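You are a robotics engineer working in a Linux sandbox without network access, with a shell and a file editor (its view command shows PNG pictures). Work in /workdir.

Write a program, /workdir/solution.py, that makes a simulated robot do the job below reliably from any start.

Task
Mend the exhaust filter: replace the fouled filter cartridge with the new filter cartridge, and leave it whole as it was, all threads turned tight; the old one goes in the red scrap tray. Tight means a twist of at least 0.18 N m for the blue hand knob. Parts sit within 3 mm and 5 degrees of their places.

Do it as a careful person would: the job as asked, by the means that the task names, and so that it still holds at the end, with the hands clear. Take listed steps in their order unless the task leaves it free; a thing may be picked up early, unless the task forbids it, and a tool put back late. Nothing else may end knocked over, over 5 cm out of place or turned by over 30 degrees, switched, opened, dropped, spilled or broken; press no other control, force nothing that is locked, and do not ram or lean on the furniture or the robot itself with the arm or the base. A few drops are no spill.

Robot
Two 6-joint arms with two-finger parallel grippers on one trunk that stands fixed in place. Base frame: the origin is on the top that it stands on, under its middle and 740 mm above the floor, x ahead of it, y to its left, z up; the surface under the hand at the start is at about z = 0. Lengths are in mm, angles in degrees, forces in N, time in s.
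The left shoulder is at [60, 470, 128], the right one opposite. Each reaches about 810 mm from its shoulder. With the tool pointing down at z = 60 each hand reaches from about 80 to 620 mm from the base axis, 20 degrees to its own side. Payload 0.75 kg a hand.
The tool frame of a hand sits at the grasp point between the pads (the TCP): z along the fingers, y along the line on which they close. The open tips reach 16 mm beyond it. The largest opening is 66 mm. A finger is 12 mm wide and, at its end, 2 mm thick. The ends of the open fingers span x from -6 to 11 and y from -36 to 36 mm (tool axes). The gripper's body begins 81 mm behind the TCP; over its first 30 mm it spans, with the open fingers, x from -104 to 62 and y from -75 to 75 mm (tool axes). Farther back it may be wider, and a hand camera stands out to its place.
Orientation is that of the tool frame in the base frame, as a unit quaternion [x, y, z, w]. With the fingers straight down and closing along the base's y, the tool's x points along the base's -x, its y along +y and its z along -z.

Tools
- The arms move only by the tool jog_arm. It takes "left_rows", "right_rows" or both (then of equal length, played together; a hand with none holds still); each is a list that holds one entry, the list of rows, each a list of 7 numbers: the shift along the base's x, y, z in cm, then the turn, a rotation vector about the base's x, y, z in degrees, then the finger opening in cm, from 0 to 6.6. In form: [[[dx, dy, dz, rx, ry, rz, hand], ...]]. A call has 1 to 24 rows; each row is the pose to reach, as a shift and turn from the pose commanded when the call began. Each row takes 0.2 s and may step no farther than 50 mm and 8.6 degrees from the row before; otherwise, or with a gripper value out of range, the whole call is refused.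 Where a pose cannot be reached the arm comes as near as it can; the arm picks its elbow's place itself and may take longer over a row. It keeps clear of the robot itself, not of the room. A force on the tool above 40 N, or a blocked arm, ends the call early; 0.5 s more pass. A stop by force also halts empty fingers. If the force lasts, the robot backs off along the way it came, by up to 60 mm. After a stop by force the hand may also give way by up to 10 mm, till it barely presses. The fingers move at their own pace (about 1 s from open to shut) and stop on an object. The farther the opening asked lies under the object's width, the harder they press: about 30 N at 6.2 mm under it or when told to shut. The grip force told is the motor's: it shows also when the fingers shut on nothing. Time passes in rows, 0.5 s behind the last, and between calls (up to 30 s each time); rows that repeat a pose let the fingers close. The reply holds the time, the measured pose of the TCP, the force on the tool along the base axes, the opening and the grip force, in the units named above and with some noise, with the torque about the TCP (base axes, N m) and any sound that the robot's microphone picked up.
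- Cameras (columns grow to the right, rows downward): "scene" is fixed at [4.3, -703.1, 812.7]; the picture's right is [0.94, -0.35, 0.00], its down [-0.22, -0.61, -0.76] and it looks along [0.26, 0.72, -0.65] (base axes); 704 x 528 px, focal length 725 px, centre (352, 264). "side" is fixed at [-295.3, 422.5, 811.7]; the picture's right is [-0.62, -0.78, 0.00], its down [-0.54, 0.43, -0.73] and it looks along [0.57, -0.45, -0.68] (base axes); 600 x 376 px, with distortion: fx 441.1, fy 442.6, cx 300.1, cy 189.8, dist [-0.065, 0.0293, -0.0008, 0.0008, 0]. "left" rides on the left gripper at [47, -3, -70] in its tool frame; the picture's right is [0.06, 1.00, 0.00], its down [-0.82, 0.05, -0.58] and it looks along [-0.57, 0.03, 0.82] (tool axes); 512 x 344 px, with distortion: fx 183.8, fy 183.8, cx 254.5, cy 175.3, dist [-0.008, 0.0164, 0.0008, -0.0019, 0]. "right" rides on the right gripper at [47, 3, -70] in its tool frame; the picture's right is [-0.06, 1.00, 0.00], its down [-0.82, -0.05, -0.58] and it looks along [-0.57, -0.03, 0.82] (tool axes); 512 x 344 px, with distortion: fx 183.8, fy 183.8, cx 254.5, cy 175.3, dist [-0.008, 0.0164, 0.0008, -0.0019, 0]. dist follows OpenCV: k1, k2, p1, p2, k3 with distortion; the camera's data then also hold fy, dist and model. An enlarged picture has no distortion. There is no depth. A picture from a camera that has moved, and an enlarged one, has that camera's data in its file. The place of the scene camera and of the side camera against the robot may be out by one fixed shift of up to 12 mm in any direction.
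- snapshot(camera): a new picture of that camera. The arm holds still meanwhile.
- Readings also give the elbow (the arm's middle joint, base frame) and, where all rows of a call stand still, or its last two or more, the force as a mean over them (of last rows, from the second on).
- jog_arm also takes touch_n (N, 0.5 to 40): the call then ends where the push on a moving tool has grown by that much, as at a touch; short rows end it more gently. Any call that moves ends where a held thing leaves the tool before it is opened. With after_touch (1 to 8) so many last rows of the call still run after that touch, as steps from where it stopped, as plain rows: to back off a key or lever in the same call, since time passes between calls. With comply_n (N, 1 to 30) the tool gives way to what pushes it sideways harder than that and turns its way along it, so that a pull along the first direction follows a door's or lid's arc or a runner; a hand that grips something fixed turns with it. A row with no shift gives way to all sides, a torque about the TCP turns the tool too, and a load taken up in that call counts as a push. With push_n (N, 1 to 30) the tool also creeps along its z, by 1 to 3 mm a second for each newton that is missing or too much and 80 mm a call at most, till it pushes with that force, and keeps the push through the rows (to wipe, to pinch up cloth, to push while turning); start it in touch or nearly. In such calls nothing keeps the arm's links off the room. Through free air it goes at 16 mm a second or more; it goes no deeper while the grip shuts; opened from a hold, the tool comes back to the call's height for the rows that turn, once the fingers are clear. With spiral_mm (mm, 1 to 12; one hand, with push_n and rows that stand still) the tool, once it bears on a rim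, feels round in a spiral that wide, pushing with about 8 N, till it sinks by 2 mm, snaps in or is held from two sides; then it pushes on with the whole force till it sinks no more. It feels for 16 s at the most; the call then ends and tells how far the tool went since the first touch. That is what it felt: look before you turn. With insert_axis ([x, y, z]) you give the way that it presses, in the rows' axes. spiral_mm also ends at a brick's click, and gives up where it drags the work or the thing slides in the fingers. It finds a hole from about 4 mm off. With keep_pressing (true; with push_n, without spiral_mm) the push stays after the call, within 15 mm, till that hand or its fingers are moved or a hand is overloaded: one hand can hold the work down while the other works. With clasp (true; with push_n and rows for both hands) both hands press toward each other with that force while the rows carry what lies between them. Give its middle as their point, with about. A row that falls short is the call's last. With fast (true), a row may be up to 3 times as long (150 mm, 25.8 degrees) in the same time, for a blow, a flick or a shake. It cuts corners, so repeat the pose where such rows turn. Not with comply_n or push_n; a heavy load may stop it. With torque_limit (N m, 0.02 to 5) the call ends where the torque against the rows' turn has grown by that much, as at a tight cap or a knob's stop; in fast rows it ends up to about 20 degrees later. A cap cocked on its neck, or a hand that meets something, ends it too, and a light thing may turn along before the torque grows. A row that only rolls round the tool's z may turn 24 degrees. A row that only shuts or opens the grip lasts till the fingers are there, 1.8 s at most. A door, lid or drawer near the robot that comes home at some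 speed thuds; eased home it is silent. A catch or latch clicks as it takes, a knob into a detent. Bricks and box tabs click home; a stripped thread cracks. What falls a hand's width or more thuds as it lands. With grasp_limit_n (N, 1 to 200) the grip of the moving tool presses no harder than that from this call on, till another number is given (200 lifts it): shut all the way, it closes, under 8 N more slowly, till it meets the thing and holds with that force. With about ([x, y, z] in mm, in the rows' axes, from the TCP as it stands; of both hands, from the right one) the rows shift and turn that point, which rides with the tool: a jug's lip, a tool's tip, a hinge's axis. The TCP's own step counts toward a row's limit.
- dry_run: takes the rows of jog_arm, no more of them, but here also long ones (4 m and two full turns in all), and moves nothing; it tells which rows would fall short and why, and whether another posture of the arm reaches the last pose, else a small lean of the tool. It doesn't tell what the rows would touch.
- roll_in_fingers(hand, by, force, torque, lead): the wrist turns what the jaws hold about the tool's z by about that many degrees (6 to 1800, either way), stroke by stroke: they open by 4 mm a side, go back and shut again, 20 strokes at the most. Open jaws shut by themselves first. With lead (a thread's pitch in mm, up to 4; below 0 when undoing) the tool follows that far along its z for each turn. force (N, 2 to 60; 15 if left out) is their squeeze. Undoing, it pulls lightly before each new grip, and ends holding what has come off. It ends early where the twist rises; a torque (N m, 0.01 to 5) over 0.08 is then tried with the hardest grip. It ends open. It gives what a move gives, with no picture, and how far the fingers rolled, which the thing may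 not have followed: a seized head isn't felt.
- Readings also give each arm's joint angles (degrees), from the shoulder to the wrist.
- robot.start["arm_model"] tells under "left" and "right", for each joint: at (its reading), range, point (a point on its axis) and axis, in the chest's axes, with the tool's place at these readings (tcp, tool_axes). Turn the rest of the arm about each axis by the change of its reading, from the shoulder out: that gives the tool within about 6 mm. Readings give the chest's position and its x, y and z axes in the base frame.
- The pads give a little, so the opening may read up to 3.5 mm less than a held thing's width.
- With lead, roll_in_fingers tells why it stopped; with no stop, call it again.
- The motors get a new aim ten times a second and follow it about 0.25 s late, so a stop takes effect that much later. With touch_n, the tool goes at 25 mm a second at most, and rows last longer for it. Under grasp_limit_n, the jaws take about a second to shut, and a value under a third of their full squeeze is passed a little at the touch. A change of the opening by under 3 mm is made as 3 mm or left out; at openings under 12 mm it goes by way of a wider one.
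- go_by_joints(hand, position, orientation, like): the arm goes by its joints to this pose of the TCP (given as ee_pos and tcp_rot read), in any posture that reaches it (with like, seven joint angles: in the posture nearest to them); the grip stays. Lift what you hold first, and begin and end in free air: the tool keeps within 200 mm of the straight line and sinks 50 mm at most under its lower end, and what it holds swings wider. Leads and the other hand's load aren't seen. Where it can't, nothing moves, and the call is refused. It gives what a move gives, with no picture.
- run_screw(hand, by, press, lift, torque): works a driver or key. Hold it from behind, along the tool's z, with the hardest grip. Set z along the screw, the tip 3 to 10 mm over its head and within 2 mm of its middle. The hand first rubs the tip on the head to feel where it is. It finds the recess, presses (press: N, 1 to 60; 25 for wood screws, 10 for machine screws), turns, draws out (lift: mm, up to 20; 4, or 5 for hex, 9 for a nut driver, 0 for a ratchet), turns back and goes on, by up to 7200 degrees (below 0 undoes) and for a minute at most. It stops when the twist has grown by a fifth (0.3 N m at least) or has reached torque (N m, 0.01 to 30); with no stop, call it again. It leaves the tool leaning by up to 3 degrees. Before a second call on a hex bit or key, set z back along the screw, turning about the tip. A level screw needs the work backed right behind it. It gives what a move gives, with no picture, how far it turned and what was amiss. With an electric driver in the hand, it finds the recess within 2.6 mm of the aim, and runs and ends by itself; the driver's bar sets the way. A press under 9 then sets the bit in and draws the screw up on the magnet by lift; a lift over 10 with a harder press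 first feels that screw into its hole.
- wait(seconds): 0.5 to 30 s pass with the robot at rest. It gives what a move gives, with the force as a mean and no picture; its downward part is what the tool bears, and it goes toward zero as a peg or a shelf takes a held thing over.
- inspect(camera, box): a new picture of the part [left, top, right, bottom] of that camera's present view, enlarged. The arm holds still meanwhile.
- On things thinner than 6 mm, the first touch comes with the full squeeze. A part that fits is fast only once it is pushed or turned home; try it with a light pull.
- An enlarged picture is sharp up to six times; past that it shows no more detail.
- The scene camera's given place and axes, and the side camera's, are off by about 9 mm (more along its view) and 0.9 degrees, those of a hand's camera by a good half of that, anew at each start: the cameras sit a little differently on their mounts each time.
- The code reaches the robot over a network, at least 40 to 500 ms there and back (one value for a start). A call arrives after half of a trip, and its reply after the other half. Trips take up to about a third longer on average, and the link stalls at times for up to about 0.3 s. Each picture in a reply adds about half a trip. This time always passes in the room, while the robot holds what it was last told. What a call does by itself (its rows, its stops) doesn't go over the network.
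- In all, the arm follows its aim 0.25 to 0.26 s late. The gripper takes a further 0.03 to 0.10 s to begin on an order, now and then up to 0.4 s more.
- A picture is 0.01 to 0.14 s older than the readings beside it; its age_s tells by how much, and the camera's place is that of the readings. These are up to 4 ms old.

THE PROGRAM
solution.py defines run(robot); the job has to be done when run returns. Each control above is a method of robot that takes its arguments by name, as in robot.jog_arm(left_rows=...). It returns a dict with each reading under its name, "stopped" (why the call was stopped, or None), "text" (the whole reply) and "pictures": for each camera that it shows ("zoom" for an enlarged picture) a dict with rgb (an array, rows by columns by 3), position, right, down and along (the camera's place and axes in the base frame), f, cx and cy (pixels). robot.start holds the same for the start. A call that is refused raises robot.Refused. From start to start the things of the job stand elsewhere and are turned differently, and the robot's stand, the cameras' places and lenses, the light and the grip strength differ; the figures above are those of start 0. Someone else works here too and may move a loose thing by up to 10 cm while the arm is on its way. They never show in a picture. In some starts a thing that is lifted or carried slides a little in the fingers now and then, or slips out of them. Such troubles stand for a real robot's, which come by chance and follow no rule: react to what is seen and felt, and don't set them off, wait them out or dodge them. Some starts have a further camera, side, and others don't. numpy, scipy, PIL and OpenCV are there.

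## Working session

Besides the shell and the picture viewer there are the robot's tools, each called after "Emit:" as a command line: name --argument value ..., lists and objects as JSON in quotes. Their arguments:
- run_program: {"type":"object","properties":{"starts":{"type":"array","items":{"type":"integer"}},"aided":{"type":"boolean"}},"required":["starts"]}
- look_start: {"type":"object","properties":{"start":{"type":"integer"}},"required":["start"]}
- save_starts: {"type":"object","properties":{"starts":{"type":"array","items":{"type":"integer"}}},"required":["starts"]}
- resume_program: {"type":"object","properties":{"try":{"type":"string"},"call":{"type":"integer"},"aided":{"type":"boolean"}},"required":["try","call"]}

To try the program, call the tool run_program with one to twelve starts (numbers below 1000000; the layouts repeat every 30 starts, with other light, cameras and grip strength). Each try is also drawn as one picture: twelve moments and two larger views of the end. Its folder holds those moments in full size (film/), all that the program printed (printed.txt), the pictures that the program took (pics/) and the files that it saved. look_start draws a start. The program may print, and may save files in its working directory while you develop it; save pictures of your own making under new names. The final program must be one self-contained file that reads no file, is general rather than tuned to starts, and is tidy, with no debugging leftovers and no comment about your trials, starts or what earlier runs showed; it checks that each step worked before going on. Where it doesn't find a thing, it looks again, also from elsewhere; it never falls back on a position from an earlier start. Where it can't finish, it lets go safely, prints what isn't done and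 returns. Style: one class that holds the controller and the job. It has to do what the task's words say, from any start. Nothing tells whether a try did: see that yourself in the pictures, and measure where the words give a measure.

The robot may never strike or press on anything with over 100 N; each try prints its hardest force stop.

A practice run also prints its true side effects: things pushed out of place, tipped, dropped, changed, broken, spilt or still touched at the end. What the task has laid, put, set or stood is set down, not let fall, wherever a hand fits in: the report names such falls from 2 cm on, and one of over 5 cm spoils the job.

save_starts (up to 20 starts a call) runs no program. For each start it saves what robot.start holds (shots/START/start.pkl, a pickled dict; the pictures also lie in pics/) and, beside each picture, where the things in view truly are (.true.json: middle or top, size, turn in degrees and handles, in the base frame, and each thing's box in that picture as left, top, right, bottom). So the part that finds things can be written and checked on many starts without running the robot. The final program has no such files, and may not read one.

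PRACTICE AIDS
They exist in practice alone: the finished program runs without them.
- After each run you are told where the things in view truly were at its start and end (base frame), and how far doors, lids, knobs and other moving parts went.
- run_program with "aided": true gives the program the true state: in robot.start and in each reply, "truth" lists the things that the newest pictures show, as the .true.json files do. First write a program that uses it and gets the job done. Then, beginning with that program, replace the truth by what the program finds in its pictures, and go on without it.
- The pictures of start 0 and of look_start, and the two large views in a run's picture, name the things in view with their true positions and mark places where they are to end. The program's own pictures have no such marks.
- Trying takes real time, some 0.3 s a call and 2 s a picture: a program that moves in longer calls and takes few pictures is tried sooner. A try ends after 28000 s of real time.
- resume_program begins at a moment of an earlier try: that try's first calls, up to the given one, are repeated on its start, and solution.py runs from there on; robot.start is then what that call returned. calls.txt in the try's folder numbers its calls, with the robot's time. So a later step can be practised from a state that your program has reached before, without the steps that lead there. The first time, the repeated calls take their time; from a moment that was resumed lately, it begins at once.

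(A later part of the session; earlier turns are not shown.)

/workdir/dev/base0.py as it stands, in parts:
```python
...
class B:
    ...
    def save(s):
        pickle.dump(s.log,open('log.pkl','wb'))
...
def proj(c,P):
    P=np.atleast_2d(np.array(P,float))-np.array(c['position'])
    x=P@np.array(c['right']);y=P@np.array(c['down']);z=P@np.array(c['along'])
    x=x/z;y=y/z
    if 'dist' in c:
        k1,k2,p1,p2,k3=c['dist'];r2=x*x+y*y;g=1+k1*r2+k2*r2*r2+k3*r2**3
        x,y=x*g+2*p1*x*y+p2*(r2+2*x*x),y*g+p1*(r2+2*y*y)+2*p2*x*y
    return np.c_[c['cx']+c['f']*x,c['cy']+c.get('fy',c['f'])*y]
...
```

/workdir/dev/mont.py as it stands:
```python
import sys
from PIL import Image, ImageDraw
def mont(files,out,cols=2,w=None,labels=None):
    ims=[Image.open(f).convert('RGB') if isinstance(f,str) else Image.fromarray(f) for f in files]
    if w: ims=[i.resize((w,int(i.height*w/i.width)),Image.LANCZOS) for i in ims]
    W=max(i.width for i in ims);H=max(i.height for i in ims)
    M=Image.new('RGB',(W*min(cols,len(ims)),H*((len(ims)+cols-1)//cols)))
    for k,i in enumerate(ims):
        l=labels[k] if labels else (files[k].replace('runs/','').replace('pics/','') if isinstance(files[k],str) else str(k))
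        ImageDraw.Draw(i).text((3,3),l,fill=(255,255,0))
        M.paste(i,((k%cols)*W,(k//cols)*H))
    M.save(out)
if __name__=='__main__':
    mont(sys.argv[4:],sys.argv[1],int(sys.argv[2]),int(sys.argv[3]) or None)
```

Emit:
run_program --starts '[5]' --aided true

```text
start 5: the program ran to its end; ended at 80 s after 45 calls; force stops 0; side effects: none; picture: runs/012_start5/film.png
truly, at the start (base frame, mm): new filter cartridge middle [338.0, -181.0, 37.0], turned -145.0 degrees; steel filter dome middle [285.0, -120.0, 92.0], turned -90.0 degrees; blue hand knob middle [285.0, -120.0, 150.0], turned -90.0 degrees; scrap top [305.0, 165.0, 4.0], turned -90.0 degrees; red scrap tray middle [305.0, 165.0, 18.0], turned -90.0 degrees; filter leaflet middle [550.0, -90.0, 133.0], turned -84.0 degrees
truly, at the end (base frame, mm): new filter cartridge middle [338.0, -181.0, 37.0], turned -145.0 degrees; steel filter dome middle [285.0, -120.0, 92.0], turned -90.0 degrees; blue hand knob middle [285.0, -120.0, 150.0], turned -90.0 degrees; scrap top [305.0, 165.0, 4.0], turned -90.0 degrees; filter leaflet middle [550.0, -90.0, 133.0], turned -84.0 degrees; red scrap tray middle [305.0, 165.0, 18.0], turned -90.0 degrees
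} err [  0.3   0.1 -11.4] [-1.83  1.26  0.23] F [0.9, 1.3, -4.1] [57.2, 13.1, 0.0, 70.9, 0.0, 98.3, 56.9] 42.3
   wait err [  0.2   0.2 -10.6] [-1.83  1.26  0.23] F [0.7, 0.4, -2.9] [57.2, 13.0, 0.0, 70.8, 0.0, 98.3, 56.9] 44.1
   wait err [ 0.3  0.4 -9.7] [-1.72  1.15  0.34] F [0.9, 1.7, -2.7] [57.2, 13.0, 0.0, 70.8, 0.0, 98.3, 56.9] 46.0
   hold err [ 0.4  0.4 -9.2] [-1.6   1.03  0.34] F [1.2, 1.9, -2.3] [57.3, 12.9, 0.0, 70.7, 0.0, 98.3, 56.9] 47.6
   hold err [ 0.4  0.4 -8.7] [-1.6   1.03  0.34] F [1.3, 1.2, -1.7] [57.3, 12.9, 0.0, 70.7, 0.0, 98.3, 56.9] 49.3
   hold err [ 0.2  0.3 -8.3] [-1.49  1.03  0.34] F [1.5, 1.8, -1.6] [57.3, 12.9, 0.0, 70.6, 0.0, 98.4, 56.9] 51.0
mv [  0.   0. 200.] {'step': 5} err [ 0.2  0.1 -5.2] [-1.26  0.8   0.34] F [4.2, 7.0, 2.2] [57.3, 12.2, 0.0, 80.4, 0.0, 88.8, 56.9] 53.8
   wait err [ 0.1 -0.1 -5.2] [-1.26  0.8   0.34] F [4.9, 5.5, 2.1] [57.3, 12.2, 0.0, 80.5, 0.0, 88.8, 56.9] 55.6
   wait err [ 0.  -0.2 -5.2] [-1.26  0.8   0.34] F [4.0, 6.2, 1.0] [57.3, 12.2, 0.0, 80.6, 0.0, 88.8, 56.9] 57.5
   hold err [-0.1 -0.3 -5.1] [-1.15  0.8   0.34] F [3.3, 6.1, 1.2] [57.3, 12.1, 0.0, 80.6, 0.0, 88.8, 56.9] 59.1
   hold err [-0.2 -0.4 -5. ] [-1.15  0.8   0.34] F [3.8, 4.5, 1.2] [57.3, 12.1, 0.0, 80.6, 0.0, 88.8, 57.0] 60.8
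   hold err [-0.4 -0.3 -4.9] [-1.15  0.8   0.34] F [3.1, 5.2, 0.8] [57.3, 12.0, 0.0, 80.7, 0.0, 88.7, 57.0] 62.4
mv [  0.   0. 250.] {'hold': 5} err [-1.2 -1.6 -5.1] [-1.15  0.69  0.34] F [-1.9, -2.4, -4.2] [57.3, 12.0, 0.0, 71.1, 0.0, 98.2, 57.0] 64.6
mv [  0.   0. 200.] {'hold': 5} err [ 0.  -0.2 -3.7] [-1.15  0.69  0.34] F [3.5, 5.6, 2.3] [57.3, 12.0, 0.0, 80.5, 0.0, 88.8, 57.0] 66.9
mv [  0.   0. 250.] {} err [-1.2 -1.6 -5.1] [-1.15  0.69  0.34] F [-2.5, -3.7, -3.6] [57.3, 12.0, 0.0, 71.3, 0.0, 98.1, 57.0] 68.1
mv [  0.   0. 200.] {'touch_n': 20} err [-0.3 -0.5 -3.3] [-1.15  0.69  0.34] F [3.6, 5.8, 2.7] [57.3, 11.9, 0.0, 80.5, 0.0, 88.9, 57.0] 70.9
   wait err [-0.4 -0.7 -3.5] [-1.15  0.69  0.34] F [2.9, 5.2, 1.5] [57.3, 11.9, 0.0, 80.6, 0.0, 88.8, 57.0] 72.7
   wait err [-0.5 -0.8 -3.6] [-1.15  0.69  0.23] F [3.1, 4.7, 1.1] [57.3, 11.9, 0.0, 80.6, 0.0, 88.8, 57.0] 74.6
   hold err [-0.5 -1.  -3.6] [-1.15  0.69  0.23] F [3.6, 3.6, 1.7] [57.3, 11.8, 0.0, 80.7, 0.0, 88.8, 57.0] 76.2
   hold err [-0.7 -1.1 -3.4] [-1.15  0.69  0.23] F [1.4, 3.5, 1.5] [57.3, 11.8, 0.0, 80.7, 0.0, 88.8, 57.0] 77.8
   hold err [-0.7 -1.2 -3.3] [-1.15  0.69  0.23] F [1.5, 3.3, 0.4] [57.3, 11.8, 0.0, 80.7, 0.0, 88.8, 57.0] 79.5
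```

```bash
cd /workdir; head -24 runs/012_start5/printed.txt
```

```text
mv [  0.   0. 250.] {} err [-1.  -1.7  4.8] [-0.23  0.23  0.34] F [0.9, 0.6, 2.4] [57.2, 11.5, 0.0, 69.9, 0.1, 98.8, 56.8] 1.3
   wait err [-1.  -1.7  4.2] [-0.23  0.23  0.34] F [1.1, 0.9, 2.1] [57.2, 11.5, 0.0, 70.0, 0.1, 98.7, 56.9] 3.1
   wait err [-1.1 -1.7  3.7] [-0.23  0.23  0.34] F [0.4, 1.0, 2.3] [57.2, 11.6, 0.0, 70.1, 0.1, 98.7, 56.9] 5.0
   hold err [-1.  -1.6  3.4] [-0.23  0.23  0.34] F [0.0, 0.1, 2.3] [57.2, 11.6, 0.0, 70.1, 0.1, 98.7, 56.9] 6.6
   hold err [-1.  -1.6  3.1] [-0.23  0.34  0.34] F [0.3, 0.3, 1.1] [57.2, 11.6, 0.0, 70.2, 0.1, 98.7, 56.9] 8.4
   hold err [-1.3 -1.8  3. ] [-0.46  0.34  0.34] F [0.4, -0.9, 1.6] [57.3, 11.6, 0.0, 70.2, 0.1, 98.7, 56.9] 10.0
mv [  0.   0. 200.] {} err [-0.5 -0.8  0.3] [-0.8   0.46  0.34] F [3.0, 3.8, 2.2] [57.2, 11.6, 0.0, 80.3, 0.1, 89.1, 56.9] 11.2
   wait err [-0.7 -1.  -1.1] [-0.8   0.57  0.34] F [2.5, 3.3, 1.6] [57.2, 11.6, 0.0, 80.6, 0.1, 88.8, 56.9] 13.1
   wait err [-0.7 -1.  -1.2] [-0.8   0.57  0.34] F [2.2, 2.1, 2.4] [57.2, 11.6, 0.0, 80.6, 0.1, 88.8, 56.9] 14.9
   hold err [-0.8 -1.1 -1.3] [-0.8   0.57  0.34] F [2.0, 2.6, 0.9] [57.2, 11.6, 0.0, 80.7, 0.1, 88.8, 56.9] 16.5
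   hold err [-0.8 -1.2 -1.4] [-0.8   0.57  0.34] F [1.2, 3.3, 1.9] [57.2, 11.6, 0.0, 80.7, 0.1, 88.8, 56.9] 18.2
   hold err [-0.8 -1.2 -1.4] [-0.8   0.57  0.34] F [1.3, 2.2, 1.5] [57.3, 11.5, 0.0, 80.7, 0.0, 88.8, 56.9] 19.8
mv [ 20.   0. 200.] {} err [-2.7 -3.6 -0.9] [-0.57  0.46  0.  ] F [-4.1, -6.0, -2.4] [55.0, 13.0, 0.0, 78.5, 0.1, 89.3, 54.9] 20.9
   wait err [-2.4 -3.2 -0.6] [-0.57  0.46  0.11] F [-3.6, -5.9, -2.3] [55.0, 13.1, 0.0, 78.3, 0.1, 89.4, 54.9] 22.7
   wait err [-2.2 -2.9 -0.3] [-0.57  0.34  0.11] F [-3.7, -5.0, -1.7] [55.0, 13.1, 0.0, 78.2, 0.1, 89.4, 54.9] 24.5
   hold err [-2.1 -2.8 -0.2] [-0.57  0.34  0.11] F [-3.0, -2.9, -1.3] [55.0, 13.2, 0.0, 78.2, 0.0, 89.4, 54.9] 26.2
   hold err [-2.  -2.8 -0.2] [-0.57  0.34  0.11] F [-1.4, -2.2, -0.8] [55.0, 13.2, 0.0, 78.2, 0.0, 89.4, 54.9] 27.8
   hold err [-2.  -2.7 -0.2] [-0.57  0.34  0.11] F [-1.3, -2.1, -0.9] [55.0, 13.2, 0.0, 78.2, 0.0, 89.4, 54.9] 29.5
mv [ 20.  20. 200.] {} err [-2.5 -3.9 -1.3] [-0.57  0.46  0.34] F [-4.5, -7.1, -3.6] [56.5, 16.4, 0.0, 73.7, 0.0, 90.7, 56.0] 30.5
   wait err [-2.3 -3.4 -0.8] [-0.57  0.34  0.34] F [-4.4, -5.9, -3.6] [56.5, 16.5, 0.0, 73.5, 0.0, 90.8, 56.1] 32.3
   wait err [-2.1 -3.2 -0.8] [-0.57  0.34  0.34] F [-2.9, -6.2, -2.2] [56.5, 16.5, 0.0, 73.4, 0.0, 90.8, 56.1] 34.1
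   hold err [-2.1 -3.  -0.7] [-0.57  0.34  0.34] F [-2.5, -3.9, -1.3] [56.5, 16.6, 0.0, 73.3, 0.0, 90.8, 56.1] 35.7
   hold err [-2.  -2.9 -0.7] [-0.57  0.34  0.34] F [-2.5, -4.7, -2.7] [56.5, 16.6, 0.0, 73.3, 0.0, 90.9, 56.1] 37.4
   hold err [-2.  -2.8 -0.6] [-0.57  0.34  0.34] F [-2.4, -3.8, -1.2] [56.5, 16.6, 0.0, 73.3, 0.0, 90.9, 56.1] 39.1
```

```bash
cd /workdir/dev; cat > vz.py <<'E'
import numpy as np,cv2,json,pickle
from PIL import Image
from scipy.spatial.transform import Rotation as Rot
from scipy.optimize import least_squares
from base0 import proj,ray,onz
np.set_printoptions(precision=2,suppress=True,linewidth=170)
def load(f):
    c=json.load(open(f.replace('.png','.json'))); c={k:(np.array(v) if isinstance(v,list) else v) for k,v in c.items()}
    c['rgb']=np.array(Image.open(f).convert('RGB')); return c
def circ(r,z,n=90,c=(0,0)):
    t=np.linspace(0,2*np.pi,n); return np.c_[c[0]+r*np.cos(t),c[1]+r*np.sin(t),np.full(n,z)]
def draw(c,curves,out=None,s=2,crop=None,gain=1,dots=True):
    im=cv2.resize(np.clip(c['rgb']*float(gain),0,255).astype(np.uint8),None,fx=s,fy=s,interpolation=cv2.INTER_CUBIC)
    for P in curves:
        u=proj(c,P)*s
        for p in u: cv2.circle(im,(int(p[0]),int(p[1])),0 if s<2 else 1,(0,255,0),-1)
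    if crop: im=im[crop[1]*s:crop[3]*s,crop[0]*s:crop[2]*s]
    if out: Image.fromarray(im).save(out)
    return im
def grid(c,out,s=2,crop=None,gain=1,step=20):
    im=cv2.resize(np.clip(c['rgb']*float(gain),0,255).astype(np.uint8),None,fx=s,fy=s,interpolation=cv2.INTER_CUBIC)
    H,W=c['rgb'].shape[:2]; crop=crop or [0,0,W,H]
    for x in range(0,W,step):
        cv2.putText(im,str(x),(x*s,crop[1]*s+10),0,.35,(255,255,0))
        for y in range(0,H,step): cv2.circle(im,(x*s,y*s),1,(0,255,255),-1)
    for y in range(0,H,step): cv2.putText(im,str(y),(crop[0]*s,y*s),0,.35,(255,255,0))
    Image.fromarray(im[crop[1]*s:crop[3]*s,crop[0]*s:crop[2]*s]).save(out)
E
python3 -c "
from vz import *
c=load('../runs/010_start6/pics/137_zoom.png'); print({k:v for k,v in c.items() if k!='rgb'}); grid(c,'../v/a.png',3,[100,20,560,528],1.3)"
```

```text
{'position': array([-357.3, -356.6,  704.2]), 'right': array([ 0.6, -0.8,  0. ]), 'down': array([-0.48, -0.36, -0.8 ]), 'along': array([ 0.64,  0.48, -0.6 ]), 'f': 2680.8, 'cx': 60.9, 'cy': -169.8, 'age_s': 0.046}
```

View /workdir/v/a.png

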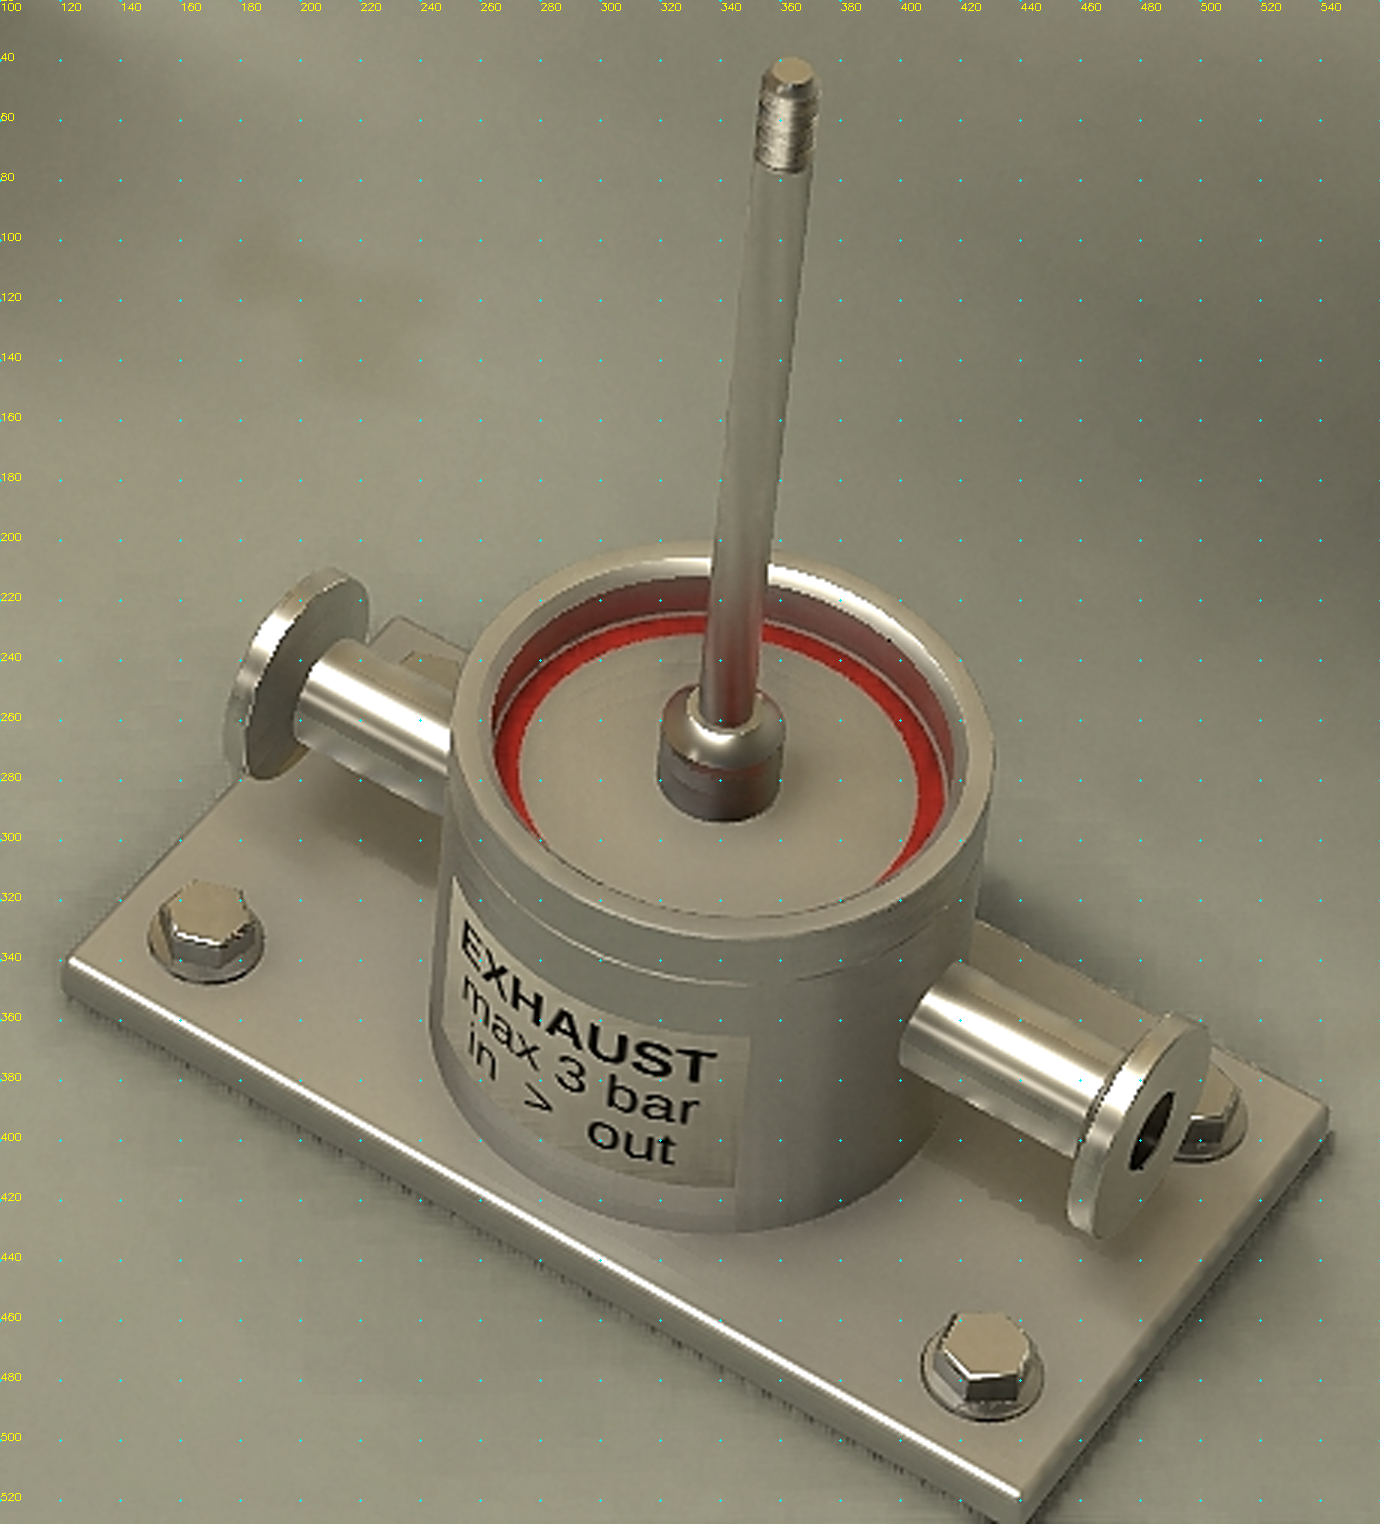

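```bash
cd /workdir/dev; cat > g1.py <<'E'
from vz import *
c=load('../runs/010_start6/pics/137_zoom.png')
px=lambda *p:np.array([[100+x/3,20+y/3] for x,y in p])
cor=px((70,958),(1020,1497),(1328,1108),(398,618)); bol=px((207,908),(987,1345)); tip=px((792,71))
C={'ringi':px((518,775),(918,785),(690,634),(800,648),(550,850),(878,886),(570,677)),
'ringo':px((497,760),(944,800),(690,617),(800,630),(560,660)),
'rimo':px((451,735),(996,760),(680,541),(740,940),(900,890),(560,890),(880,600)),
'rimi':px((492,730),(953,765),(690,575),(740,917),(880,885),(560,855),(870,630)),
'spig':px((657,780),(720,822),(780,785)),
'foot':px((430,1030),(720,1233),(560,1190),(880,1180))}
def W(x,P): return Rot.from_rotvec(x[3:6],degrees=True).apply(P)+x[:3]+[185,-70,0]
def res(x):
    a,b,zp,bx,by,zb,zt,ri,ro,rr,zr,rri,zri,rs=x[6:]
    r=[(proj(c,W(x,[[-a,b,zp],[-a,-b,zp],[a,-b,zp],[a,b,zp]]))-cor).ravel(),(proj(c,W(x,[[-bx,by,zb],[-bx,-by,zb]]))-bol).ravel(),(proj(c,W(x,[[0,0,zt]]))-tip).ravel()]
    for k,(R,z) in dict(ringi=(ri,46),ringo=(ro,46),rimo=(rr,zr),rimi=(rri,zri),spig=(rs,46),foot=(rr,zp)).items():
        u=proj(c,W(x,circ(R,z,2000))); r.append(np.linalg.norm(u[None]-C[k][:,None],axis=2).min(1))
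    r.append(x[:3]/5); r.append(x[3:6]/1)
    return np.concatenate(r)
s=least_squares(res,[0,0,0,0,0,0,32,60,6,22,50,11,148,21,24,29,54,25,54,6.]); print(s.x[:6],dict(zip('a,b,zp,bx,by,zb,zt,ri,ro,rr,zr,rri,zri,rs'.split(','),s.x[6:].round(2).tolist())),s.cost)
E
python3 g1.py; python3 -c "
from vz import *
from mont import mont
c=load('../runs/004_start6/pics/003_zoom.png'); print({k:v for k,v in c.items() if k!='rgb'})
c=load('../runs/007_start6/pics/063_zoom.png'); grid(c,'../v/a.png',3,[180,0,440,344],2)
c=load('../runs/009_start6/pics/084_zoom.png'); grid(c,'../v/b.png',2,[120,0,560,528],1.3)
mont(['../v/a.png','../v/b.png'],'../v/a.png',2)
"
```

```text
[ 5.44  8.44  8.42  0.52  0.15 -0.16] {'a': 33.67, 'b': 62.51, 'zp': 5.0, 'bx': 22.61, 'by': 51.31, 'zb': 10.58, 'zt': 149.77, 'ri': 21.99, 'ro': 24.47, 'rr': 29.2, 'zr': 52.62, 'rri': 25.21, 'zri': 51.44, 'rs': -6.7} 24.692099772031245
{'position': array([-357.3, -356.6,  704.2]), 'right': array([ 0.6, -0.8,  0. ]), 'down': array([-0.48, -0.36, -0.8 ]), 'along': array([ 0.64,  0.48, -0.6 ]), 'f': 2188.0, 'cx': 109.7, 'cy': -49.7, 'age_s': 0.03}
```

View /workdir/v/a.png

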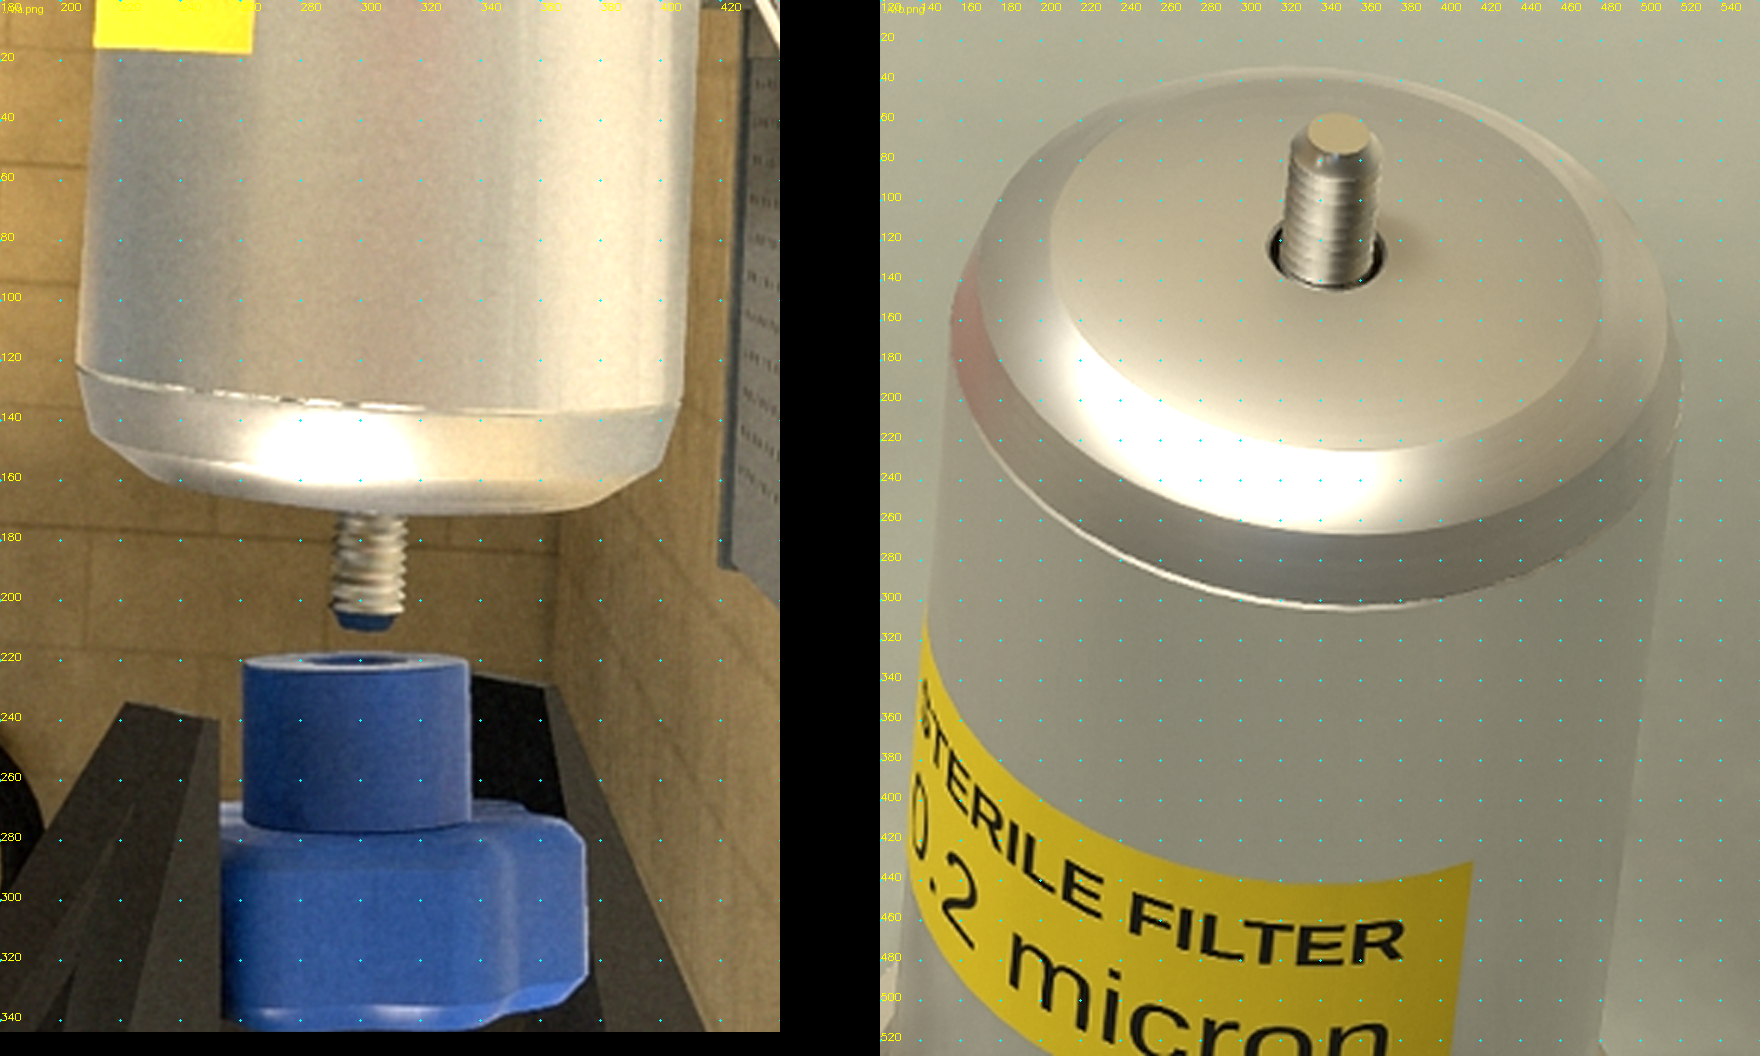

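```bash
cd /workdir/dev; python3 -c "
from vz import *
from mont import mont
ims=[]
for s in (0,1,5,11,15,25):
    log=pickle.load(open(f'../runs/011_start{s}/log.pkl','rb'))
    Z=[r['pictures']['zoom']['rgb'] for n,r in log if 'zoom' in r['pictures']]
    ims+=[Z[0],Z[1],Z[2],Z[4]]
mont(ims,'../v/a.png',4,480)
"
```

```text
(no output)
```

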